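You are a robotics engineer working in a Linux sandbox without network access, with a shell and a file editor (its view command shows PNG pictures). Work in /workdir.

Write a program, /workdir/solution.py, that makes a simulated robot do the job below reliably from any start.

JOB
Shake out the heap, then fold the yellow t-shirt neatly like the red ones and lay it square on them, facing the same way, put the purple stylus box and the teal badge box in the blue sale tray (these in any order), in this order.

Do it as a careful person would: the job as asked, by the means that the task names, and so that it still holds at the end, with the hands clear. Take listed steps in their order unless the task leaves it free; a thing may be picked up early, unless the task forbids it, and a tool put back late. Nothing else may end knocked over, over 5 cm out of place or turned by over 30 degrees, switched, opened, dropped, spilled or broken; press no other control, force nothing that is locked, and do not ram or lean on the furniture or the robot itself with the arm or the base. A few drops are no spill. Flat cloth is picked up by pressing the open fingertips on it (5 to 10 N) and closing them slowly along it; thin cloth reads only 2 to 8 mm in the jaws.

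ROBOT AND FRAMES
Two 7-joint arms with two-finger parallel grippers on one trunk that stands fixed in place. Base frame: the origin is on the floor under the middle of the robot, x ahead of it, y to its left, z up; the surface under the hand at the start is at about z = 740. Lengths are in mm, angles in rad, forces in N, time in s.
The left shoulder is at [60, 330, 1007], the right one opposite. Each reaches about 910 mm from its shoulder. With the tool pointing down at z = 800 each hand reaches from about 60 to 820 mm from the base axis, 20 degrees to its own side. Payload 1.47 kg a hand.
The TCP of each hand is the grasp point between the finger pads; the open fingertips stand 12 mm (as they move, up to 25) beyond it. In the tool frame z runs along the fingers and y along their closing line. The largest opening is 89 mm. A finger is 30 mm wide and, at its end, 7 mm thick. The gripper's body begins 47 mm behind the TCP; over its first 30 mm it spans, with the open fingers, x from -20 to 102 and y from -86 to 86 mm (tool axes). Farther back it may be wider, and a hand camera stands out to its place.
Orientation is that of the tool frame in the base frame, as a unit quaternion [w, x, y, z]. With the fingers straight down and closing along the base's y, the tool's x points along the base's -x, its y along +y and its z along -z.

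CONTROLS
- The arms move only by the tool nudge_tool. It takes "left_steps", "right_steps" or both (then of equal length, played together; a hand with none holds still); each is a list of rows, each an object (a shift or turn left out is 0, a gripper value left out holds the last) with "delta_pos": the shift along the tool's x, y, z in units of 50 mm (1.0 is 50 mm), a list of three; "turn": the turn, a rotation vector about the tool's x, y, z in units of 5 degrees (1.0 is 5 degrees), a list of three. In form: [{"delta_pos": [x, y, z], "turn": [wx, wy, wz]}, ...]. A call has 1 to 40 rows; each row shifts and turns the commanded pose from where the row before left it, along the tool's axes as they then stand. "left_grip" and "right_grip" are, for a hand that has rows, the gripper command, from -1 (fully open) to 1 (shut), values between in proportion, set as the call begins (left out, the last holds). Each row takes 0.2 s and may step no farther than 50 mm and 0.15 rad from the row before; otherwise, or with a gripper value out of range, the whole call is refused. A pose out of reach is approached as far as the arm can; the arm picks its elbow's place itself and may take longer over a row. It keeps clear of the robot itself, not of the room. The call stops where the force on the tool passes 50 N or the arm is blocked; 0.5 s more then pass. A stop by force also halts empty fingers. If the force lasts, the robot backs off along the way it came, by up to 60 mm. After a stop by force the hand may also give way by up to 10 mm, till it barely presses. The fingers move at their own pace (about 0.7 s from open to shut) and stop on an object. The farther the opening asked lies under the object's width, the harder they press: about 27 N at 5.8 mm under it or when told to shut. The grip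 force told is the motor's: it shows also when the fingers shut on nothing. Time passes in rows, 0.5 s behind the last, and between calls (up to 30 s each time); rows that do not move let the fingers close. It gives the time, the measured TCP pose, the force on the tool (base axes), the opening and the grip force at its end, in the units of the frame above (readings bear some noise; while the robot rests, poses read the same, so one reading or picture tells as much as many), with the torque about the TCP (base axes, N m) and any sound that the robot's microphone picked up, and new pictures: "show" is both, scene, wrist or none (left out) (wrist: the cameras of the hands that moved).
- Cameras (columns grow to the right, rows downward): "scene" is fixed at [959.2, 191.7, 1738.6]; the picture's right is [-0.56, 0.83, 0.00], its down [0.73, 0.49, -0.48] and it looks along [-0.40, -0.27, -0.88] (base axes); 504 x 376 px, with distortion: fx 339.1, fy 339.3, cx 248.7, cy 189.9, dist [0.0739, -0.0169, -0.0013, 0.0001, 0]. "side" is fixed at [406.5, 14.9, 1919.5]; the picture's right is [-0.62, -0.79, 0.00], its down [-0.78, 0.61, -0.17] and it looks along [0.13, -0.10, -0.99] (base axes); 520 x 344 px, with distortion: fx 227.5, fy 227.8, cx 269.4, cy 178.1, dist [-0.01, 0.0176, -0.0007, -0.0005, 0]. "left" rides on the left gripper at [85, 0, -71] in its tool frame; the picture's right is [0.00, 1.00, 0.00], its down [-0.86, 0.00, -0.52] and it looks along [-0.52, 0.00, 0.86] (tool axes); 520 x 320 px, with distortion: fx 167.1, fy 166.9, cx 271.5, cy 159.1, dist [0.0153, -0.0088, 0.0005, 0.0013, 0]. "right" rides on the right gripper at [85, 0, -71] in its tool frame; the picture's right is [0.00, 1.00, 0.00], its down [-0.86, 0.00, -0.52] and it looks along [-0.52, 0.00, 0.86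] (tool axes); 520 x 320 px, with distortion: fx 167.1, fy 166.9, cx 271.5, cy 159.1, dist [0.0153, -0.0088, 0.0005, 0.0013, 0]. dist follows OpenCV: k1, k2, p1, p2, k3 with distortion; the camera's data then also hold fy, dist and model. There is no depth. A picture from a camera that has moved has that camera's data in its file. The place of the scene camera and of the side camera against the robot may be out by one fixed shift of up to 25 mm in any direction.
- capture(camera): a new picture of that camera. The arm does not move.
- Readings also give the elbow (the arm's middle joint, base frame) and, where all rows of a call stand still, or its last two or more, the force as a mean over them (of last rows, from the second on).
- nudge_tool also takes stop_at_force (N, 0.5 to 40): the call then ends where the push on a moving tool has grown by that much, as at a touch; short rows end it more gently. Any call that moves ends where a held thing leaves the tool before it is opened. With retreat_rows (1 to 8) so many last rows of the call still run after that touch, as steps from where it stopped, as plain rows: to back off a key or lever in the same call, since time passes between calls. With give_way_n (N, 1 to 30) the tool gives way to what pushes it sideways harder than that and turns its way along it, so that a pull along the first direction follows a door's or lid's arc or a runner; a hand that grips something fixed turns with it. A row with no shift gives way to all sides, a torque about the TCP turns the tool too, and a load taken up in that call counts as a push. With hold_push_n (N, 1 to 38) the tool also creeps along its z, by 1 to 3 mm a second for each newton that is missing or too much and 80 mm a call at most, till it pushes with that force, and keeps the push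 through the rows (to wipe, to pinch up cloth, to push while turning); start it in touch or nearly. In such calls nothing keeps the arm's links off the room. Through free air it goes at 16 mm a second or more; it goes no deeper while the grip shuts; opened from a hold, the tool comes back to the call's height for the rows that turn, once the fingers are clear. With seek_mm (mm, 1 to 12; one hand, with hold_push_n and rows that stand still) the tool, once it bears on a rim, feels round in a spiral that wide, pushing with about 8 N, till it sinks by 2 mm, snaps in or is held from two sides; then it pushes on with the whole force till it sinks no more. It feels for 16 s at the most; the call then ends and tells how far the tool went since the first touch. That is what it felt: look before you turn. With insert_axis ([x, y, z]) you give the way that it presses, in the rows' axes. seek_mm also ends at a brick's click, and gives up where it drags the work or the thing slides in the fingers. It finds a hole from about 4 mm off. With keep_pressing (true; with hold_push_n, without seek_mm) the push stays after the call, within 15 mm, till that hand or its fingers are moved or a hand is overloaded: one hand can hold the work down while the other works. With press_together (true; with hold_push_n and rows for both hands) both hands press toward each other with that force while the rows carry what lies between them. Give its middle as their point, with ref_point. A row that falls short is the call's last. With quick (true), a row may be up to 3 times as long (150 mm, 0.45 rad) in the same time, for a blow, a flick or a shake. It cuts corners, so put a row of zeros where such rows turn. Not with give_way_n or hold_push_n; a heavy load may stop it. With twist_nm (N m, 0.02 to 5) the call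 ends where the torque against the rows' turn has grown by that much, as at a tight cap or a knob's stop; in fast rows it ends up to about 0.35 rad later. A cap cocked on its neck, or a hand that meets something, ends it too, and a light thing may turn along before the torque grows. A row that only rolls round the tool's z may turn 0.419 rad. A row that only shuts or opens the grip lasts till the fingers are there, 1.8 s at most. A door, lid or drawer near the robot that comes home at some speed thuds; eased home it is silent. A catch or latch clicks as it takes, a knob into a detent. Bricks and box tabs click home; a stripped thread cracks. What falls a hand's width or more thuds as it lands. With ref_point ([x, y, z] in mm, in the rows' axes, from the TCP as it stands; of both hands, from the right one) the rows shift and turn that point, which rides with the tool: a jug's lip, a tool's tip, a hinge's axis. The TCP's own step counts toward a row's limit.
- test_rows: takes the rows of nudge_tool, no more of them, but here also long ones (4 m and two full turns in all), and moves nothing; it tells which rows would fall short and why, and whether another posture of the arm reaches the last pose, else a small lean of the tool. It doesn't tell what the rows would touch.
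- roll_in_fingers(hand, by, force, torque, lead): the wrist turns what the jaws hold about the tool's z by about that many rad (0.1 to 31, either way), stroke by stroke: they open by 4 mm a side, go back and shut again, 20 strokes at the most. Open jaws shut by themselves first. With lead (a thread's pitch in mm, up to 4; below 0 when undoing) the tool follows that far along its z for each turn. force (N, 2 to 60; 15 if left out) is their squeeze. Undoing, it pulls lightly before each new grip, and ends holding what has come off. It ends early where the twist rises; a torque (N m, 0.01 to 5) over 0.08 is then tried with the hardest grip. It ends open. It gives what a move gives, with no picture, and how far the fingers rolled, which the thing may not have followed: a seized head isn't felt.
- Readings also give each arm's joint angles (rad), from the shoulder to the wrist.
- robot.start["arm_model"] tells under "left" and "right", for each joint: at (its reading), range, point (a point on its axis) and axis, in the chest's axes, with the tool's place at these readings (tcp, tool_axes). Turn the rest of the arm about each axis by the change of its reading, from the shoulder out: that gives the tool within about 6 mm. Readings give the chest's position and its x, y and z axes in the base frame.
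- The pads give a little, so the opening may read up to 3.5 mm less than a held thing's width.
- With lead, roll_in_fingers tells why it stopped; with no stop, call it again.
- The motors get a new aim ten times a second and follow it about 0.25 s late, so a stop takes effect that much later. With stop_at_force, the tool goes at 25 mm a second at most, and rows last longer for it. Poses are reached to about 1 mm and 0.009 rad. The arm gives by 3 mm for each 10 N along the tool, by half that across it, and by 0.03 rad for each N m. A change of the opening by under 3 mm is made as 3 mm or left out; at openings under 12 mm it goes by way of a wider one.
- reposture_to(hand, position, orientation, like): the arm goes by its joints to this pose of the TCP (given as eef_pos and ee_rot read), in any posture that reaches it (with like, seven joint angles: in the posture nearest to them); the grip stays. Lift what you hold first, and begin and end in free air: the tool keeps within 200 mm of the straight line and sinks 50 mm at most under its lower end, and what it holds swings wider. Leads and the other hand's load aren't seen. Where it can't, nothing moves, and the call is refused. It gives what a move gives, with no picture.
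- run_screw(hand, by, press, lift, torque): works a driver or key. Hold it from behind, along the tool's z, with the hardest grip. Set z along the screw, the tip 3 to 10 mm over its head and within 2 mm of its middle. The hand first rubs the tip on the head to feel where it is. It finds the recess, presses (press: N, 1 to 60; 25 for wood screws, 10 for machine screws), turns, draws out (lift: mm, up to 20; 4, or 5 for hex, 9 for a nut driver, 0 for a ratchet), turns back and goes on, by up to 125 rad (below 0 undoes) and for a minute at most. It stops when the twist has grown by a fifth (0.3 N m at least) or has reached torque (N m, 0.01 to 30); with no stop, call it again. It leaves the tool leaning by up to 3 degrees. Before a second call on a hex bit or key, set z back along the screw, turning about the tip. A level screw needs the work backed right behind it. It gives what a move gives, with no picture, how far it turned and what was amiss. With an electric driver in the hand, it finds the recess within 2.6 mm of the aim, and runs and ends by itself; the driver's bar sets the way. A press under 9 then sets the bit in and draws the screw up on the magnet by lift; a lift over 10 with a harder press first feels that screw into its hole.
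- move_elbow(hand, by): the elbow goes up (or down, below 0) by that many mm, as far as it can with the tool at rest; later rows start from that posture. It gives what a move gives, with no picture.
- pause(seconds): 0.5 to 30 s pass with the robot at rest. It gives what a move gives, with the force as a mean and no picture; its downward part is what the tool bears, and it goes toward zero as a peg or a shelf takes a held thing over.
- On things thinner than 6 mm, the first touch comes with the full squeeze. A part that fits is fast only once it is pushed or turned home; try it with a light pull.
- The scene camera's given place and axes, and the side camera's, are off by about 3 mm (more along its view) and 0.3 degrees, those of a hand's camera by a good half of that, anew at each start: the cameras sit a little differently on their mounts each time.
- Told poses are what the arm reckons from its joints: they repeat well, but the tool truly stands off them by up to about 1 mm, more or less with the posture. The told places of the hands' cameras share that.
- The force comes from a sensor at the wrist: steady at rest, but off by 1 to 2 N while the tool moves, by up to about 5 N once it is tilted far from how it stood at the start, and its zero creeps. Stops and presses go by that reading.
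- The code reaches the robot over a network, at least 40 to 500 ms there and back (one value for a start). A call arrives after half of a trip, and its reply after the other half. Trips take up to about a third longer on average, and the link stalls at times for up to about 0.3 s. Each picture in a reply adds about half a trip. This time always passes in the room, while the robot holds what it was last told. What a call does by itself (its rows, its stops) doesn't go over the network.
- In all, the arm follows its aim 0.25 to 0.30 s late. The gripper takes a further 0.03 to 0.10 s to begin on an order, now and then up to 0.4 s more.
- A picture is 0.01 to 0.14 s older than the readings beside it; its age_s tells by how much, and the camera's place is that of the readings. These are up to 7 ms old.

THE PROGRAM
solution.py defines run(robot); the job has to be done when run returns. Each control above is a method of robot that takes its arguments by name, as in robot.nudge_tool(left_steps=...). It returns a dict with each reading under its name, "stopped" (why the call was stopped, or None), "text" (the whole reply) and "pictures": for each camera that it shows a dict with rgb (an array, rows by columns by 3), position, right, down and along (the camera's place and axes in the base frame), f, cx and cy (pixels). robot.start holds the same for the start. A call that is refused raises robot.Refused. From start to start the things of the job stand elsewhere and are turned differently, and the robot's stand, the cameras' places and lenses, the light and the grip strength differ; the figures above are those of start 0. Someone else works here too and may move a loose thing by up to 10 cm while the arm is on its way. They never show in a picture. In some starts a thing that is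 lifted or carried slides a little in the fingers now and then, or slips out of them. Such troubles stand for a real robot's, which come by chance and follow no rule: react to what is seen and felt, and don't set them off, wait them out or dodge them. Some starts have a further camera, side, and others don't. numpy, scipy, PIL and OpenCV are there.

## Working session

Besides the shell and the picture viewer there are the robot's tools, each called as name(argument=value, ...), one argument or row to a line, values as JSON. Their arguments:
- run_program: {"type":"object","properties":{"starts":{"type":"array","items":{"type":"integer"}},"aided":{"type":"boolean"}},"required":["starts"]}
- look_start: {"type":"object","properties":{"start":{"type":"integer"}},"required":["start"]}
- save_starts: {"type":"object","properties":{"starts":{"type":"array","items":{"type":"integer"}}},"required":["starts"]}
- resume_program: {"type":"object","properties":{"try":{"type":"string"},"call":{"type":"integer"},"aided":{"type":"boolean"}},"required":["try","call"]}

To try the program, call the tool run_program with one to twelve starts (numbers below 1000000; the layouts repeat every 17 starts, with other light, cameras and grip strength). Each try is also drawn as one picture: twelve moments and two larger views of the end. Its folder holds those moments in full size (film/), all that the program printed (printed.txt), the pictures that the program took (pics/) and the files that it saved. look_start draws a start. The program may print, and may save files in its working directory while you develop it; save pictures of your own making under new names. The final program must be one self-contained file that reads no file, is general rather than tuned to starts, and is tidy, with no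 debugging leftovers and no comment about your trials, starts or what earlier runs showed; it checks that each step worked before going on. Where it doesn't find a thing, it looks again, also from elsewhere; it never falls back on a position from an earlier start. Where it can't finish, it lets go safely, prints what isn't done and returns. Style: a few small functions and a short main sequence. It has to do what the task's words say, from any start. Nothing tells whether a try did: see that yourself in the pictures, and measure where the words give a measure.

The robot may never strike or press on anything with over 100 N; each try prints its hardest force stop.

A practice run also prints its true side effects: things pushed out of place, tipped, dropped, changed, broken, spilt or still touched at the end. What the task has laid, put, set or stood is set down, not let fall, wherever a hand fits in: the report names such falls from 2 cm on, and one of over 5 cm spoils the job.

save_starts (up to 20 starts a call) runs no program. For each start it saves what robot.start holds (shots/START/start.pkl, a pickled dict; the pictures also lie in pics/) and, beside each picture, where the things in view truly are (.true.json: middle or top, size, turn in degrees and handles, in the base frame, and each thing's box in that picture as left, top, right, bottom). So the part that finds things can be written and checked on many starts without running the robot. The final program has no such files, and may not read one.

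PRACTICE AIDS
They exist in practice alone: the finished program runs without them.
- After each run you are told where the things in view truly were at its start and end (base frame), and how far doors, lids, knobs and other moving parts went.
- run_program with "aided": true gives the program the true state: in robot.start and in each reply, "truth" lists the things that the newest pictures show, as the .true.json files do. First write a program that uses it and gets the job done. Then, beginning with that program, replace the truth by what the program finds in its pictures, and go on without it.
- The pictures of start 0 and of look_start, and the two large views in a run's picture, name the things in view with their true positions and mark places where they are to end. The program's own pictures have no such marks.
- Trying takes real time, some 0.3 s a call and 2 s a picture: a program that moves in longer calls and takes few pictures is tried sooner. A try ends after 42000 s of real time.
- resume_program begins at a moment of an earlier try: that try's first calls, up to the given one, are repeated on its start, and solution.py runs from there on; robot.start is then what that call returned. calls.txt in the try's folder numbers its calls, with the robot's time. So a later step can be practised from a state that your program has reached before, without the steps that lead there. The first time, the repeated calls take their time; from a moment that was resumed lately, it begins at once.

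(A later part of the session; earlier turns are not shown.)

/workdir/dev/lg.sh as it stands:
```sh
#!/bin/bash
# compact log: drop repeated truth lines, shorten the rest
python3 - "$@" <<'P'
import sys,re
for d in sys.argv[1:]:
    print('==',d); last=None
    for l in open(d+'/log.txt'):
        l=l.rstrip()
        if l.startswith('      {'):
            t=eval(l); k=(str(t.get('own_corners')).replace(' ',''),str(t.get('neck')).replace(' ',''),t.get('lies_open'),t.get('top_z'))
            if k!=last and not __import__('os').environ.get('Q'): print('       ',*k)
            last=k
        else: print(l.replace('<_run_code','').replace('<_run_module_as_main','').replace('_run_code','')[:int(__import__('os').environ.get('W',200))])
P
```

View /workdir/view/a.png

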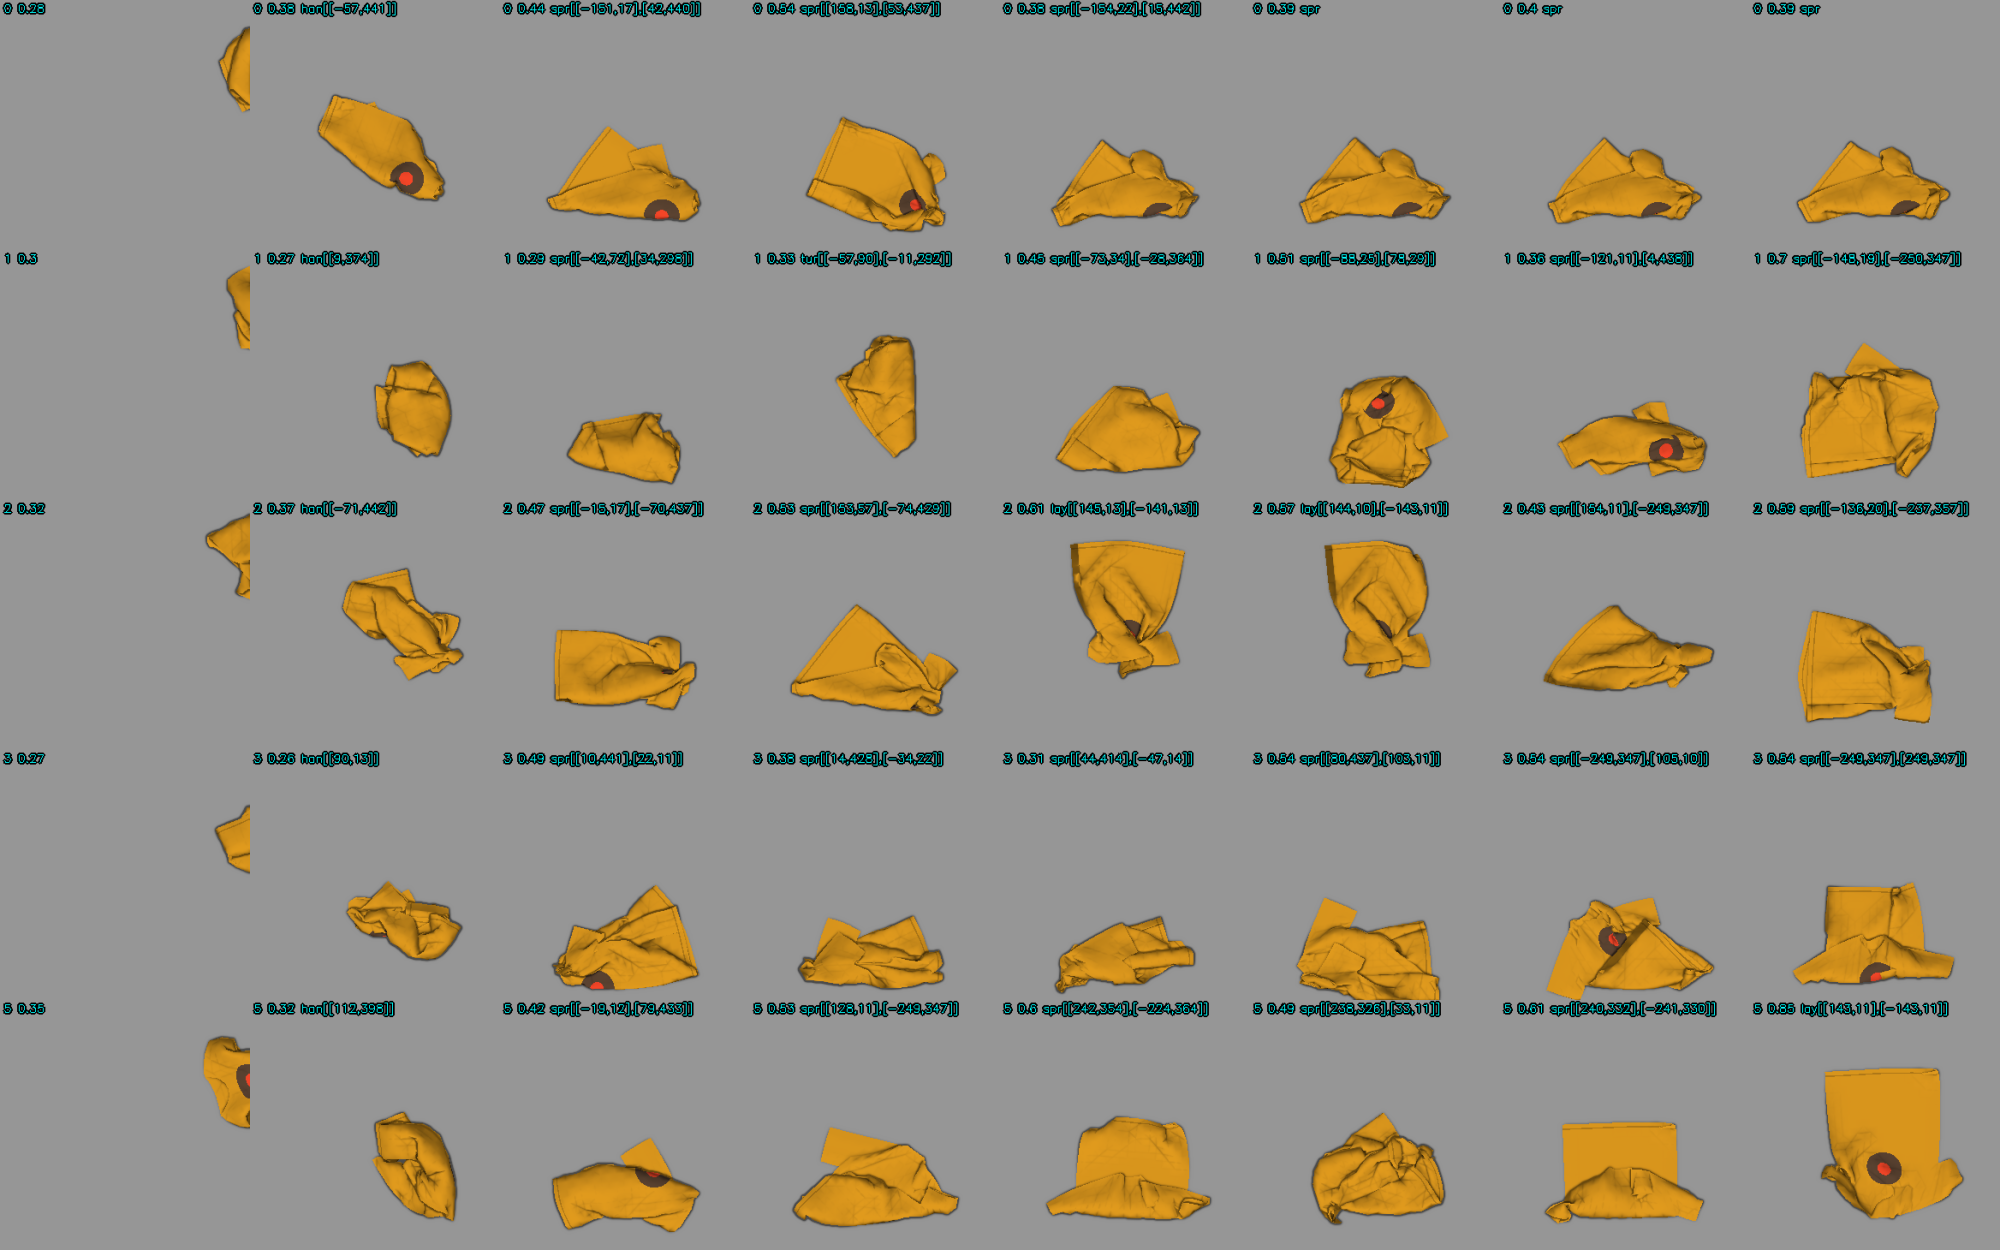

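```bash
cd /workdir; ls runs; for r in runs/00[2-6]*; do echo == $r; ls $r/pics/*.png | xargs -n1 basename | tr '\n' ' '; echo; done; cat dev/show.py dev/v6.py; W=150 dev/lg.sh runs/004* | cut -c1-170
```

```text
002_start1
003_start2
003_start5
003_start7
004_start1
004_start3
005_start1
006_start1
007_start1
008_start0
008_start11
008_start16
008_start5
009_start1
== runs/002_start1
000_left.png 000_right.png 000_scene.png 000_side.png 001_left.png 001_right.png 002_right.png 004_right.png 005_right.png 007_right.png 007_scene.png 008_scene.png 009_side.png 010_left.png 
== runs/003_start2
000_left.png 000_right.png 000_scene.png 000_side.png 001_left.png 001_right.png 002_right.png 004_right.png 005_right.png 005_scene.png 007_scene.png 008_left.png 009_scene.png 010_left.png 010_scene.png 011_left.png 012_left.png 012_scene.png 013_left.png 013_right.png 013_scene.png 015_left.png 015_right.png 015_scene.png 016_side.png 
== runs/003_start5
000_left.png 000_right.png 000_scene.png 000_side.png 001_left.png 001_right.png 002_right.png 003_right.png 005_right.png 005_scene.png 007_scene.png 008_left.png 009_scene.png 010_left.png 010_scene.png 011_left.png 012_left.png 012_scene.png 013_left.png 013_right.png 013_scene.png 015_left.png 015_right.png 015_scene.png 016_side.png 
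== runs/003_start7
000_left.png 000_right.png 000_scene.png 000_side.png 001_left.png 001_right.png 002_right.png 004_right.png 005_right.png 005_scene.png 007_scene.png 008_left.png 009_scene.png 010_left.png 010_scene.png 011_left.png 012_left.png 012_scene.png 013_left.png 013_right.png 013_scene.png 015_left.png 015_right.png 015_scene.png 016_side.png 
== runs/004_start1
000_left.png 000_right.png 000_scene.png 000_side.png 004_right.png 008_scene.png 010_left.png 010_right.png 010_scene.png 013_left.png 013_right.png 015_left.png 015_right.png 018_scene.png 019_scene.png 020_scene.png 022_left.png 022_right.png 022_scene.png 025_left.png 025_right.png 027_left.png 027_right.png 030_scene.png 031_scene.png 032_scene.png 034_left.png 034_right.png 034_scene.png 
== runs/004_start3
000_left.png 000_right.png 000_scene.png 000_side.png 004_right.png 008_scene.png 010_left.png 010_right.png 010_scene.png 014_left.png 014_right.png 015_left.png 015_right.png 018_scene.png 019_scene.png 020_scene.png 022_left.png 022_right.png 022_scene.png 026_left.png 026_right.png 027_left.png 027_right.png 030_scene.png 031_scene.png 032_scene.png 034_left.png 034_right.png 034_scene.png 
== runs/005_start1
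039_left.png 039_right.png 039_scene.png 042_left.png 042_right.png 044_scene.png 045_scene.png 047_left.png 047_right.png 047_scene.png 048_side.png 051_left.png 051_right.png 053_scene.png 054_scene.png 056_left.png 056_right.png 056_scene.png 057_side.png 
== runs/006_start1
040_left.png 040_right.png 040_scene.png 043_left.png 043_right.png 050_scene.png 055_left.png 055_right.png 062_left.png 062_right.png 076_left.png 076_right.png 078_left.png 078_right.png 
import sys,json,numpy as np,cv2,glob,os
sys.path.insert(0,'/workdir/dev'); from geo import *
def load(f):
    p=json.load(open(f.replace('.png','.json'))); p['rgb']=cv2.imread(f)[:,:,::-1].copy(); return p
def sheet(ims,cols,out,w=None):
    if w: ims=[cv2.resize(i,(w,int(i.shape[0]*w/i.shape[1])),interpolation=cv2.INTER_CUBIC if w>i.shape[1] else cv2.INTER_AREA) for i in ims]
    H=max(i.shape[0] for i in ims); W=max(i.shape[1] for i in ims)
    ims=[np.pad(i,((0,H-i.shape[0]),(0,W-i.shape[1]),(0,0))) for i in ims]
    while len(ims)%cols: ims.append(np.zeros_like(ims[0]))
    cv2.imwrite(out,np.vstack([np.hstack(ims[i:i+cols]) for i in range(0,len(ims),cols)])[:,:,::-1])
def lab(im,t):
    im=np.ascontiguousarray(im); cv2.putText(im,t,(4,14),0,0.45,(0,0,0),3); cv2.putText(im,t,(4,14),0,0.45,(0,255,255),1); return im
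if __name__=='__main__':
    cols=int(sys.argv[1]); w=int(sys.argv[2]); fs=[f for f in sys.argv[3:] if f.endswith('.png')]
    sheet([lab(cv2.imread(f)[:,:,::-1],f.split('/')[-3][:12]+' '+os.path.basename(f)[:-4]) for f in fs],cols,'/workdir/view/a.png',w)
import sys; sys.path[:0]=['/workdir/dev','/workdir/sim']; from run import *
G=program(); globals().update({k:v for k,v in G.items() if k[0]!='_'})
def draw(s,sh=None,pts=(),text=''):
    im=np.where(s.views[0][1][...,None]&((s.plan.y>s.middle[1])|~s.views[-1][1])[...,None],s.views[0][0],s.views[-1][0]); im=np.clip(im*160,0,255).astype(np.uint8).copy(); px=lambda p:tuple(int(v) for v in s.plan.cells(p)[::-1])
    for p in s.outline[::2]: im[px(p)[::-1]]=(0,0,0)
    if sh:
        for p,m in zip(sh.at(EDGE),sh.matches(EDGE,NORMALS)): cv2.circle(im,px(p),1,(int(255*(1-m)),int(255*m),255*int(m<0.3)),-1)
        cv2.circle(im,px(sh.at(PRINT)),4,(255,255,255),1)
    for p in pts: cv2.circle(im,px(p[:2]),5,(0,0,255),2)
    return lab(im[::-1,::-1][50:-20,30:-30],text)
def real_sight(f,w=89,**k):
    P=[developed(load(q),w) for q in(f,f.replace('left','right'))]
    return Sight(P,[560,(P[0]['position'][1]+P[1]['position'][1])/2],**k)
if __name__=='__main__':
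    ims=[]
    for f in ['004_start1/pics/022','004_start1/pics/034','004_start3/pics/022','004_start3/pics/034','005_start1/pics/047','005_start1/pics/056','006_start1/pics/055','006_start1/pics/062','007_start1/pics/055','007_start1/pics/069']:
        s=real_sight('/workdir/runs/'+f+'_left.png',89 if f[:3]>'005' else 58); t=time.time()
        h=find_hem(s); sh=h and fit_shirt(h); ims.append(draw(s,sh,s.tips(),text=f'{f[:10]} {sh and lies_flat(sh)} {sh and sh.shows_print()} {time.time()-t:.1f}s'))
    sheet(ims,5,'/workdir/view/a.png')
== runs/004_start1
10:29:53 [posture] t=3.7 real=15 stop=None L[450, 330, 1050] F[-0.1, 0.1, 0.1] w89.0 R[436, -155, 1014] F[-0.2, -0.2, 0.1] w89.0
      own [[671, -405, 742], [744, -377, 741], [780, -494, 741], [682, -334, 743]] neck [850.0, -439.0, 742.0] open 0.17
10:30:12 [posture] t=7.5 real=19 stop=None L[450, 330, 1050] F[-0.2, 0.0, -0.2] w89.0 R[450, -330, 1050] F[-0.1, 0.0, -0.1] w89.0
      own [[671, -405, 742], [744, -377, 741], [780, -494, 741], [682, -334, 743]] neck [850.0, -439.0, 742.0] open 0.17
10:30:24 [turn] t=9.9 real=12 stop=None L[450, 330, 1050] F[0.1, 0.1, -0.1] w89.0 R[751, -399, 920] F[1.6, 0.8, -0.9] w57.9
      own [[671, -405, 742], [744, -377, 741], [780, -494, 741], [682, -334, 743]] neck [850.0, -439.0, 742.0] open 0.17
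10:31:11 [above] t=11.8 real=47 stop=None L[450, 330, 1050] F[-0.1, -0.1, 0.1] w89.0 R[751, -398, 840] F[1.6, 0.8, 0.0] w57.9
      own [[671, -405, 742], [744, -378, 741], [780, -494, 741], [682, -334, 743]] neck [850.0, -439.0, 742.0] open 0.17
10:32:43 [close] t=14.5 real=91 stop=None L[450, 330, 1050] F[-0.1, 0.1, 0.1] w89.0 R[751, -399, 840] F[1.8, 0.5, -0.2] w4.8
      own [[671, -405, 742], [744, -377, 741], [780, -494, 741], [682, -334, 743]] neck [850.0, -438.0, 742.0] open 0.17
10:35:22 [lift] t=19.7 real=159 stop=None L[450, 330, 1050] F[0.0, 0.1, -0.1] w89.0 R[520, -170, 799] F[0.3, 0.0, 0.4] w4.5
      own [[538, 27, 742], [453, -67, 751], [596, 94, 745], [470, -31, 741]] neck [457.0, 73.0, 754.0] open 0.28
10:36:21 [free] t=21.9 real=60 stop=None L[450, 330, 1050] F[-0.1, 0.1, 0.1] w89.0 R[520, -210, 879] F[0.0, 0.1, -0.2] w89.0
      own [[537, 29, 742], [453, -66, 751], [596, 96, 744], [469, -30, 741]] neck [456.0, 77.0, 753.0] open 0.3
10:36:32 [look] t=23.6 real=10 stop=None L[450, 190, 1150] F[0.7, 0.2, -0.6] w89.0 R[449, -149, 1150] F[1.9, 0.6, -0.6] w89.0
      own [[537, 29, 742], [453, -66, 751], [596, 96, 744], [469, -30, 741]] neck [456.0, 77.0, 753.0] open 0.3
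   # grasps [401.5, 54.4] 134.7 [551.7, -173.8] 304.0 -34.2
10:36:42 [over] t=26.4 real=10 stop=None L[402, 54, 846] F[0.0, 0.1, 0.1] w60.2 R[553, -175, 846] F[0.2, -0.1, 0.1] w59.5
      own [[537, 29, 742], [453, -66, 751], [596, 96, 744], [469, -30, 741]] neck [456.0, 77.0, 753.0] open 0.3
10:37:02 [down] t=27.6 real=20 stop=None L[401, 54, 766] F[-0.1, 0.0, 0.0] w60.2 R[552, -173, 767] F[-0.2, -0.6, 1.8] w60.2
      own [[537, 29, 742], [453, -66, 752], [596, 96, 744], [469, -30, 741]] neck [455.0, 76.0, 752.0] open 0.3
10:37:47 [press] t=28.9 real=45 stop=None L[402, 53, 764] F[-0.7, 0.2, 5.3] w60.5 R[552, -173, 766] F[0.0, -0.9, 5.7] w60.2
      own [[537, 29, 742], [453, -66, 752], [596, 96, 744], [469, -30, 741]] neck [456.0, 76.0, 752.0] open 0.3
10:44:36 [pinch] t=35.1 real=409 stop=None L[403, 53, 768] F[0.4, -0.1, 5.6] w6.7 R[552, -172, 770] F[-0.3, 0.3, 5.3] w9.3
      own [[542, 29, 742], [456, -62, 754], [605, 87, 746], [473, -28, 741]] neck [441.0, 75.0, 752.0] open 0.27
10:47:44 [lift] t=38.1 real=188 stop=None L[559, 153, 1176] F[0.1, -0.1, -0.2] w6.4 R[558, -115, 1176] F[0.8, 0.5, -0.9] w9.0
      own [[593, -44, 979], [546, 12, 1080], [631, -110, 952], [564, 147, 1074]] neck [586.0, 131.0, 1069.0] open 0.14
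10:49:38 [stretch] t=40.3 real=114 stop=stopped in row 4 (left hand): the force on the tool changed by as much as was asked; the commanded pose now li
      own [[592, -58, 984], [580, -3, 1101], [610, -115, 946], [576, 159, 1074]] neck [589.0, 134.0, 1080.0] open 0.12
10:51:32 [shake] t=42.5 real=114 stop=None L[737, 178, 1185] F[0.7, -1.2, 0.3] w6.4 R[737, -139, 1186] F[2.8, 2.4, -0.2] w8.3
      own [[873, -101, 1034], [783, -10, 1103], [950, -88, 1065], [773, 161, 1092]] neck [789.0, 132.0, 1099.0] open 0.24
10:53:41 [lay] t=45.2 real=129 stop=None L[333, 181, 780] F[-0.2, -2.2, -0.1] w6.4 R[333, -141, 781] F[0.5, 1.9, 1.6] w8.3
      own [[525, -86, 742], [404, -15, 749], [575, -96, 745], [410, 182, 756]] neck [414.0, 142.0, 750.0] open 0.35
10:54:47 [free] t=48.0 real=66 stop=None L[304, 212, 830] F[0.2, 0.0, -0.1] w57.3 R[304, -171, 830] F[0.3, -0.2, 0.0] w57.6
      own [[528, -87, 742], [405, -15, 748], [579, -96, 743], [411, 172, 757]] neck [413.0, 133.0, 748.0] open 0.37
10:54:59 [look] t=50.2 real=11 stop=None L[451, 190, 1150] F[0.6, 0.0, -0.6] w57.3 R[450, -152, 1151] F[1.6, 0.3, -0.4] w57.6
      own [[528, -87, 742], [405, -15, 748], [579, -96, 743], [411, 172, 757]] neck [413.0, 133.0, 748.0] open 0.37
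   # grasps [324.8, 161.7] 132.2 [554.3, -90.5] 171.0 -44.4
10:55:11 [over] t=52.9 real=13 stop=None L[322, 163, 846] F[0.1, -0.1, -0.1] w60.5 R[554, -90, 847] F[0.0, -0.2, 0.0] w60.5
      own [[528, -87, 742], [405, -15, 748], [579, -96, 743], [411, 172, 757]] neck [413.0, 133.0, 748.0] open 0.37
10:55:55 [down] t=55.0 real=44 stop=None L[325, 162, 766] F[0.0, -0.1, 0.1] w60.5 R[555, -90, 765] F[0.4, -0.5, 0.2] w60.5
      own [[529, -87, 741], [405, -15, 748], [579, -96, 741], [411, 172, 757]] neck [413.0, 133.0, 748.0] open 0.37
10:57:03 [press] t=56.8 real=68 stop=None L[325, 162, 761] F[-2.1, 1.7, 7.1] w60.8 R[556, -90, 764] F[-0.2, -0.7, 7.4] w59.5
      own [[529, -86, 742], [405, -15, 748], [581, -96, 742], [411, 172, 757]] neck [413.0, 133.0, 748.0] open 0.37
11:01:08 [pinch] t=63.0 real=246 stop=None L[326, 162, 765] F[-1.7, 1.1, 7.2] w6.4 R[556, -90, 768] F[0.0, 0.1, 6.2] w3.8
      own [[526, -85, 744], [408, -16, 748], [583, -96, 755], [406, 166, 761]] neck [414.0, 121.0, 748.0] open 0.33
11:02:30 [lift] t=65.4 real=82 stop=None L[560, 189, 1179] F[0.2, 0.0, -0.6] w6.1 R[562, -150, 1177] F[0.7, 0.6, -0.5] w3.8
      own [[639, 108, 771], [470, -111, 814], [578, -174, 1164], [612, 135, 1108]] neck [586.0, 102.0, 1144.0] open 0.15
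11:03:27 [stretch] t=67.1 real=58 stop=stopped in row 3 (right hand): the force on the tool changed by as much as was asked; the commanded pose now li
      own [[581, 132, 760], [551, -155, 812], [578, -191, 1165], [597, 142, 1102]] neck [578.0, 107.0, 1152.0] open 0.13
11:04:40 [shake] t=69.3 real=73 stop=None L[738, 203, 1185] F[1.2, -1.7, 0.2] w6.1 R[738, -164, 1185] F[2.3, 2.6, 0.7] w3.8
      own [[754, 103, 774], [650, -72, 815], [760, -186, 1179], [795, 142, 1113]] neck [765.0, 106.0, 1172.0] open 0.16
11:06:04 [lay] t=72.0 real=84 stop=None L[333, 200, 779] F[-0.4, -1.0, 0.0] w6.1 R[332, -164, 780] F[0.2, 1.6, 0.2] w3.8
      own [[706, 169, 746], [637, -175, 742], [348, -188, 766], [395, 133, 772]] neck [352.0, 102.0, 757.0] open 0.67
11:06:45 [free] t=74.0 real=42 stop=None L[303, 230, 829] F[-0.1, -0.2, -0.3] w57.9 R[303, -194, 830] F[0.0, -0.1, 0.1] w58.2
      own [[706, 169, 746], [637, -175, 742], [345, -181, 760], [397, 128, 769]] neck [354.0, 101.0, 751.0] open 0.69
11:06:55 [look] t=76.2 real=10 stop=None L[452, 192, 1150] F[0.6, -0.1, -0.7] w57.9 R[451, -151, 1150] F[1.8, 0.8, -0.5] w58.2
      own [[706, 169, 746], [637, -175, 742], [345, -181, 760], [397, 128, 769]] neck [354.0, 101.0, 751.0] open 0.69
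== runs/004_start3
10:29:48 [posture] t=4.0 real=12 stop=None L[450, 330, 1050] F[-0.1, -0.1, 0.1] w88.8 R[406, -223, 1054] F[-0.1, 0.2, 0.2] w88.8
      own [[593, -546, 742], [665, -517, 741], [704, -634, 741], [603, -475, 743]] neck [773.0, -577.0, 742.0] open 0.17
10:30:00 [posture] t=7.9 real=12 stop=None L[450, 330, 1050] F[0.3, 0.1, 0.1] w88.8 R[450, -330, 1050] F[-0.2, 0.0, 0.1] w88.8
      own [[593, -546, 742], [665, -517, 741], [704, -634, 741], [603, -475, 743]] neck [773.0, -577.0, 742.0] open 0.17
10:30:09 [turn] t=9.9 real=9 stop=None L[450, 330, 1050] F[0.3, 0.1, 0.2] w88.8 R[673, -537, 917] F[-0.4, -0.1, -2.5] w57.9
      own [[593, -546, 742], [665, -517, 741], [704, -634, 741], [603, -475, 743]] neck [773.0, -577.0, 742.0] open 0.17
10:30:38 [above] t=11.7 real=29 stop=None L[450, 330, 1050] F[0.3, -0.1, 0.3] w88.8 R[673, -541, 842] F[-0.5, -0.1, -1.7] w57.9
      own [[593, -546, 742], [665, -517, 741], [703, -634, 741], [603, -475, 743]] neck [773.0, -577.0, 742.0] open 0.17
10:32:23 [close] t=14.7 real=105 stop=None L[450, 330, 1050] F[0.2, 0.1, 0.2] w88.8 R[673, -541, 843] F[-0.5, -0.4, -1.6] w4.8
      own [[593, -546, 742], [665, -517, 741], [703, -634, 741], [603, -475, 743]] neck [773.0, -577.0, 742.0] open 0.18
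10:34:23 [lift] t=19.0 real=120 stop=None L[450, 330, 1050] F[-0.1, -0.1, 0.1] w88.8 R[521, -315, 799] F[0.1, 0.5, 0.4] w4.5
      own [[549, -97, 742], [457, -204, 764], [575, -70, 741], [475, -202, 741]] neck [554.0, -60.0, 758.0] open 0.24
10:35:42 [free] t=21.6 real=80 stop=None L[450, 330, 1050] F[-0.1, 0.1, 0.5] w88.8 R[520, -356, 880] F[-0.1, 0.2, 0.1] w88.8
      own [[549, -95, 742], [456, -201, 764], [575, -70, 741], [474, -200, 741]] neck [554.0, -58.0, 757.0] open 0.25
10:36:07 [look] t=24.3 real=25 stop=None L[450, 45, 1150] F[0.0, 0.3, 0.4] w88.8 R[451, -294, 1149] F[0.0, -0.3, -1.3] w88.8
      own [[549, -95, 742], [456, -201, 764], [575, -70, 741], [474, -200, 741]] neck [554.0, -58.0, 757.0] open 0.25
   # grasps [503.3, -65.4] 103.9 [548.3, -314.7] 105.0 -10.9
10:36:20 [over] t=27.9 real=13 stop=None L[503, -66, 848] F[0.2, 0.0, -0.1] w60.0 R[548, -314, 847] F[0.1, -0.1, 0.2] w60.0
      own [[549, -95, 742], [456, -201, 764], [575, -70, 741], [474, -200, 741]] neck [554.0, -58.0, 757.0] open 0.25
10:36:42 [down] t=29.5 real=22 stop=None L[504, -66, 767] F[0.6, -0.6, 4.1] w60.3 R[550, -315, 767] F[-0.4, -0.3, 4.6] w60.3
      own [[549, -96, 741], [457, -201, 765], [574, -70, 741], [474, -201, 741]] neck [550.0, -58.0, 752.0] open 0.26
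10:37:44 [press] t=31.1 real=62 stop=None L[504, -66, 767] F[-0.6, 0.3, 5.5] w60.3 R[549, -315, 766] F[-1.3, 0.2, 6.2] w60.9
      own [[549, -96, 741], [457, -201, 765], [574, -70, 741], [474, -201, 741]] neck [550.0, -58.0, 751.0] open 0.26
10:40:58 [pinch] t=34.6 real=194 stop=None L[504, -66, 771] F[-0.1, -1.1, 6.0] w7.2 R[550, -315, 772] F[-1.2, 0.8, 7.1] w10.8
      own [[546, -97, 741], [469, -201, 765], [554, -70, 741], [480, -201, 741]] neck [523.0, -62.0, 748.0] open 0.21
10:45:21 [lift] t=38.0 real=264 stop=None L[560, -3, 1174] F[-0.1, -0.1, 0.4] w7.2 R[559, -251, 1177] F[0.0, -0.2, -0.5] w10.5
      own [[592, -203, 956], [540, -145, 1056], [589, -33, 1102], [563, -22, 954]] neck [588.0, -8.0, 1146.0] open 0.12
10:47:31 [stretch] t=40.2 real=130 stop=stopped in row 3 (left hand): the force on the tool changed by as much as was asked; the commanded pose now li
      own [[587, -226, 955], [561, -163, 1053], [585, -13, 1099], [551, -24, 951]] neck [587.0, 5.0, 1146.0] open 0.12
10:50:09 [shake] t=42.9 real=157 stop=None L[738, 13, 1186] F[-0.4, -0.7, 2.7] w6.9 R[737, -265, 1184] F[-1.0, 0.3, -1.7] w9.6
      own [[913, -243, 1048], [789, -171, 1060], [793, -19, 1131], [923, -56, 1093]] neck [774.0, 1.0, 1173.0] open 0.25
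10:52:42 [lay] t=46.1 real=153 stop=None L[335, 12, 779] F[0.4, -1.8, 2.2] w6.9 R[333, -268, 783] F[0.3, 1.6, 1.1] w9.3
      own [[531, -246, 752], [432, -183, 746], [385, -4, 749], [524, -3, 743]] neck [354.0, 9.0, 755.0] open 0.31
10:54:26 [free] t=49.4 real=104 stop=None L[306, 43, 830] F[0.1, -0.2, 0.2] w58.5 R[303, -297, 832] F[-0.1, -0.2, -0.1] w57.9
      own [[535, -246, 751], [436, -180, 746], [396, -6, 750], [532, -5, 743]] neck [372.0, 0.0, 762.0] open 0.35
10:54:40 [look] t=52.6 real=14 stop=None L[449, 43, 1150] F[0.1, -0.2, 0.6] w58.5 R[448, -297, 1150] F[-0.1, -0.4, -1.8] w57.9
      own [[535, -246, 751], [436, -180, 746], [396, -6, 750], [532, -5, 743]] neck [372.0, 0.0, 762.0] open 0.35
   # grasps [335.5, 19.2] 121.5 [518.4, -20.0] 207.0 -77.4
10:54:52 [over] t=56.1 real=11 stop=None L[336, 19, 846] F[0.2, 0.0, -0.1] w58.5 R[518, -22, 846] F[-0.1, 0.0, 0.0] w61.2
      own [[535, -246, 751], [436, -180, 746], [396, -6, 750], [532, -5, 743]] neck [372.0, 0.0, 762.0] open 0.35
10:55:55 [down] t=59.1 real=63 stop=None L[336, 19, 766] F[0.1, 0.1, 0.1] w58.5 R[518, -19, 766] F[-0.1, 0.0, 0.0] w57.9
      own [[535, -246, 751], [436, -180, 746], [395, -6, 750], [531, -3, 742]] neck [372.0, 1.0, 762.0] open 0.35
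10:56:54 [press] t=60.7 real=59 stop=None L[337, 18, 763] F[-0.8, 1.0, 8.5] w59.1 R[519, -18, 764] F[-0.7, -0.6, 5.9] w58.8
      own [[535, -246, 751], [437, -181, 746], [396, -6, 751], [533, -3, 742]] neck [372.0, 0.0, 763.0] open 0.35
11:01:34 [pinch] t=67.6 real=280 stop=None L[338, 18, 767] F[1.6, -0.1, 7.2] w7.2 R[518, -18, 767] F[-1.0, -0.5, 5.0] w5.1
      own [[537, -246, 751], [442, -174, 746], [396, -7, 754], [526, -13, 746]] neck [369.0, 3.0, 768.0] open 0.31
11:04:06 [lift] t=71.5 real=152 stop=None L[562, -32, 1174] F[0.0, -1.5, -0.4] w6.3 R[561, -220, 1176] F[0.1, 1.5, -0.5] w4.8
      own [[533, -268, 792], [524, -153, 780], [551, -104, 1167], [569, -228, 1156]] neck [544.0, -67.0, 1177.0] open 0.08
11:05:18 [stretch] t=73.6 real=71 stop=stopped in row 3 (left hand): the force on the tool changed by as much as was asked; the commanded pose now lie
      own [[535, -245, 783], [529, -134, 779], [547, -93, 1166], [556, -226, 1150]] neck [543.0, -52.0, 1178.0] open 0.08
11:06:40 [shake] t=76.2 real=83 stop=None L[738, -21, 1184] F[-1.1, -2.2, 2.0] w6.0 R[738, -234, 1184] F[-0.5, 0.3, -1.3] w2.4
      own [[765, -292, 807], [686, -154, 743], [670, -83, 1070], [747, -224, 1159]] neck [714.0, -51.0, 1181.0] open 0.12
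11:08:26 [lay] t=79.5 real=106 stop=None L[337, -20, 778] F[0.5, -3.1, 2.3] w6.0 R[330, -232, 780] F[-0.1, 2.9, -0.2] w2.4
      own [[669, -237, 749], [646, -86, 741], [350, -36, 741], [324, -224, 753]] neck [310.0, -49.0, 782.0] open 0.45
11:10:00 [free] t=82.7 real=94 stop=None L[307, 10, 827] F[-0.1, 0.6, 0.0] w57.6 R[301, -262, 830] F[-0.3, -0.1, -0.2] w57.6
      own [[668, -237, 749], [646, -85, 741], [347, -33, 741], [317, -212, 748]] neck [251.0, -10.0, 762.0] open 0.49
11:10:14 [look] t=86.3 real=14 stop=None L[450, 40, 1151] F[0.1, 0.1, 0.3] w57.6 R[452, -293, 1150] F[-0.2, -0.1, -1.8] w57.6
      own [[668, -237, 749], [646, -85, 741], [347, -33, 741], [317, -212, 748]] neck [251.0, -10.0, 762.0] open 0.49
```

```bash
cd /workdir; python3 dev/show.py 3 660 runs/004_start1/pics/{004_right,010_right,022_right,034_left}.png runs/004_start3/pics/{004_right,010_right,022_right,034_right}.png runs/003_start2/pics/015_right.png  runs/003_start5/pics/015_right.png runs/003_start7/pics/015_right.png runs/002_start1/pics/007_right.png; W=150 dev/lg.sh runs/003_start[25] | cut -c1-170 | head -80
```

```text
== runs/003_start2
10:06:19 [turn] t=3.2 real=11 stop=None L[400, 400, 1050] F[0.4, 0.9, 0.5] w88.8 R[721, -377, 981] F[0.2, 0.6, -0.4] w88.8
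      own [[705, -348, 742], [783, -353, 741], [769, -475, 741], [744, -288, 743]] neck [855.0, -452.0, 742.0] open 0.17
10:07:08 [above] t=5.8 real=49 stop=None L[400, 400, 1050] F[0.3, 0.7, 0.5] w88.8 R[781, -374, 835] F[0.7, 0.6, 0.2] w88.8
      own [[705, -348, 742], [783, -353, 741], [769, -475, 741], [744, -288, 743]] neck [855.0, -452.0, 742.0] open 0.17
10:09:47 [close] t=9.2 real=159 stop=None L[400, 400, 1050] F[0.4, 0.8, 0.5] w88.8 R[781, -374, 835] F[0.3, 0.3, 0.0] w7.7
      own [[705, -348, 742], [783, -353, 741], [769, -475, 741], [744, -288, 743]] neck [856.0, -452.0, 742.0] open 0.17
10:12:20 [lift] t=12.5 real=152 stop=None L[400, 400, 1050] F[0.4, 0.8, 0.4] w88.8 R[519, 30, 1400] F[0.9, 0.1, -1.0] w6.7
      own [[575, 15, 1165], [544, 64, 1254], [621, 102, 1200], [476, 42, 1118]] neck [620.0, 131.0, 1230.0] open 0.13
10:13:55 [shake] t=15.4 real=95 stop=None L[400, 400, 1050] F[0.3, 1.0, 0.7] w88.8 R[518, 30, 1399] F[0.5, 0.5, -1.1] w6.7
      own [[576, 17, 1158], [548, 51, 1246], [601, 82, 1189], [501, 6, 1104]] neck [606.0, 114.0, 1218.0] open 0.11
10:14:02 [cap] t=15.4 real=4 stop=None L[400, 400, 1050] F[0.3, 1.0, 0.7] w88.8 R[518, 30, 1399] F[0.5, 0.5, -1.1] w6.7
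      own [[576, 17, 1158], [548, 51, 1246], [601, 82, 1189], [501, 6, 1104]] neck [606.0, 114.0, 1218.0] open 0.11
10:15:10 [adjust] t=17.6 real=67 stop=None L[400, 400, 1050] F[0.4, 1.1, 0.6] w88.8 R[519, 29, 1195] F[0.6, 0.0, -1.1] w6.7
      own [[577, 23, 953], [547, 52, 1042], [597, 87, 984], [497, 20, 898]] neck [602.0, 118.0, 1012.0] open 0.11
10:16:00 [near] t=19.4 real=50 stop=None L[420, 97, 970] F[-0.5, 1.8, 0.4] w88.8 R[519, 30, 1196] F[1.0, -0.1, -1.1] w6.7
      own [[574, 25, 953], [549, 51, 1043], [599, 90, 985], [497, 20, 898]] neck [602.0, 120.0, 1013.0] open 0.11
10:16:45 [in] t=20.7 real=45 stop=None L[504, 14, 909] F[-0.2, 1.9, 0.2] w88.8 R[519, 30, 1195] F[1.1, 0.2, -1.5] w6.7
      own [[581, 20, 954], [550, 51, 1042], [599, 93, 985], [520, -26, 907]] neck [600.0, 132.0, 1016.0] open 0.1
10:18:05 [close] t=23.3 real=80 stop=None L[504, 13, 910] F[-0.2, 1.8, 0.4] w0.0 R[519, 30, 1195] F[1.0, 0.1, -1.0] w6.7
      own [[580, 23, 954], [549, 51, 1042], [599, 92, 984], [519, -25, 907]] neck [601.0, 130.0, 1016.0] open 0.1
10:19:11 [spread] t=25.3 real=66 stop=None L[521, 129, 1300] F[-0.9, 3.0, 1.1] w0.0 R[520, -120, 1299] F[1.3, -0.5, -1.3] w6.7
      own [[552, -141, 1059], [544, -137, 1152], [638, -98, 1094], [496, -143, 1007]] neck [611.0, -70.0, 1106.0] open 0.1
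10:19:45 [open] t=27.1 real=34 stop=None L[521, 129, 1300] F[-1.0, 3.0, 0.7] w0.0 R[460, -220, 1300] F[1.1, -0.3, -1.0] w88.3
      own [[525, -101, 741], [528, -72, 743], [627, -5, 748], [493, -36, 741]] neck [531.0, 64.0, 742.0] open 0.21
10:19:56 [hang] t=28.7 real=11 stop=stopped in row 6 (right hand): the arm was blocked; the commanded pose is now the measured one L[520, 33, 1444] F[
      own [[525, -101, 741], [528, -72, 743], [627, -5, 748], [493, -36, 741]] neck [531.0, 64.0, 742.0] open 0.21
10:19:57 [cap] t=28.7 real=1 stop=stopped in row 6 (right hand): the arm was blocked; the commanded pose is now the measured one L[520, 33, 1444] F[-0
      own [[525, -101, 741], [528, -72, 743], [627, -5, 748], [493, -36, 741]] neck [531.0, 64.0, 742.0] open 0.21
== runs/003_start5
10:06:21 [turn] t=2.6 real=8 stop=None L[400, 400, 1050] F[0.1, 0.4, 0.9] w88.8 R[650, -351, 979] F[-0.4, 0.2, -0.4] w88.8
      own [[632, -331, 742], [710, -328, 741], [708, -451, 741], [665, -268, 743]] neck [792.0, -419.0, 742.0] open 0.18
10:06:53 [above] t=4.5 real=32 stop=None L[400, 400, 1050] F[0.3, 0.3, 0.9] w88.8 R[665, -267, 769] F[-0.2, 0.7, 1.0] w88.8
      own [[633, -331, 741], [712, -329, 741], [708, -451, 741], [665, -267, 743]] neck [793.0, -419.0, 742.0] open 0.18
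10:09:23 [close] t=7.5 real=150 stop=None L[400, 400, 1050] F[0.2, 0.4, 1.0] w88.8 R[666, -268, 774] F[-0.1, -0.7, 5.7] w9.2
      own [[634, -300, 741], [709, -312, 741], [695, -430, 741], [671, -244, 748]] neck [790.0, -401.0, 742.0] open 0.17
10:12:06 [lift] t=10.8 real=162 stop=None L[400, 400, 1050] F[-0.1, 0.5, 0.8] w88.8 R[524, 35, 1396] F[-0.5, 0.0, -0.5] w8.8
      own [[524, 25, 1130], [532, 9, 1047], [640, 76, 1094], [540, 59, 1368]] neck [610.0, 89.0, 1255.0] open 0.11
10:13:52 [shake] t=13.6 real=106 stop=None L[400, 400, 1050] F[0.3, 0.4, 0.8] w88.8 R[524, 35, 1396] F[-0.6, -0.1, -0.5] w8.8
      own [[524, 3, 1118], [544, 15, 1036], [564, 52, 1065], [539, 61, 1364]] neck [585.0, 103.0, 1244.0] open 0.1
10:14:02 [cap] t=13.6 real=7 stop=None L[400, 400, 1050] F[0.3, 0.4, 0.8] w88.8 R[524, 35, 1396] F[-0.6, -0.1, -0.5] w8.8
      own [[524, 3, 1118], [544, 15, 1036], [564, 52, 1065], [539, 61, 1364]] neck [585.0, 103.0, 1244.0] open 0.1
10:15:12 [adjust] t=15.7 real=70 stop=None L[400, 400, 1050] F[0.3, 0.4, 0.7] w88.8 R[524, 34, 1259] F[-0.5, 0.1, -0.8] w8.8
      own [[520, 8, 982], [537, 21, 899], [559, 56, 929], [539, 61, 1228]] neck [584.0, 102.0, 1108.0] open 0.1
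10:16:02 [near] t=17.2 real=50 stop=None L[460, 99, 970] F[0.3, 0.9, 1.8] w88.8 R[523, 35, 1260] F[-1.4, 0.9, -0.8] w8.8
      own [[520, 7, 982], [539, 19, 899], [561, 54, 929], [538, 62, 1228]] neck [588.0, 103.0, 1108.0] open 0.1
10:17:00 [in] t=18.9 real=58 stop=None L[545, 11, 911] F[-0.1, 1.0, 2.4] w88.8 R[524, 34, 1260] F[-1.3, 0.7, -1.2] w8.8
      own [[531, -4, 983], [552, 1, 900], [577, 41, 931], [539, 61, 1228]] neck [587.0, 102.0, 1108.0] open 0.11
10:18:18 [close] t=21.1 real=78 stop=None L[545, 12, 911] F[-0.1, 1.1, 1.5] w2.1 R[524, 34, 1260] F[-0.8, 0.3, -1.1] w8.8
      own [[533, -6, 983], [553, 3, 900], [571, 43, 930], [539, 61, 1228]] neck [586.0, 102.0, 1108.0] open 0.11
10:19:48 [spread] t=24.0 real=90 stop=None L[521, 133, 1301] F[-0.9, 1.7, 1.6] w2.1 R[521, -116, 1300] F[-0.5, 0.5, -0.6] w8.8
      own [[501, 100, 1259], [534, 127, 1292], [570, -32, 986], [542, -92, 1270]] neck [595.0, -48.0, 1153.0] open 0.18
10:20:35 [open] t=26.5 real=47 stop=None L[522, 133, 1300] F[-0.8, 2.0, 1.2] w2.1 R[460, -218, 1300] F[-0.3, 0.3, -0.1] w88.8
      own [[605, 158, 1061], [534, 128, 1291], [554, 198, 955], [487, 150, 789]] neck [558.0, 124.0, 849.0] open 0.13
10:21:23 [hang] t=29.6 real=47 stop=None L[519, 31, 1450] F[-0.5, 1.9, 1.5] w2.1 R[399, -330, 1051] F[-0.7, 0.2, 0.1] w88.8
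      own [[599, 11, 1208], [531, 23, 1443], [548, 32, 1098], [470, -12, 940]] neck [534.0, -63.0, 1006.0] open 0.11
10:21:27 [cap] t=29.6 real=4 stop=None L[519, 31, 1450] F[-0.5, 1.9, 1.5] w2.1 R[399, -330, 1051] F[-0.7, 0.2, 0.1] w88.8
      own [[599, 11, 1208], [531, 23, 1443], [548, 32, 1098], [470, -12, 940]] neck [534.0, -63.0, 1006.0] open 0.11
```

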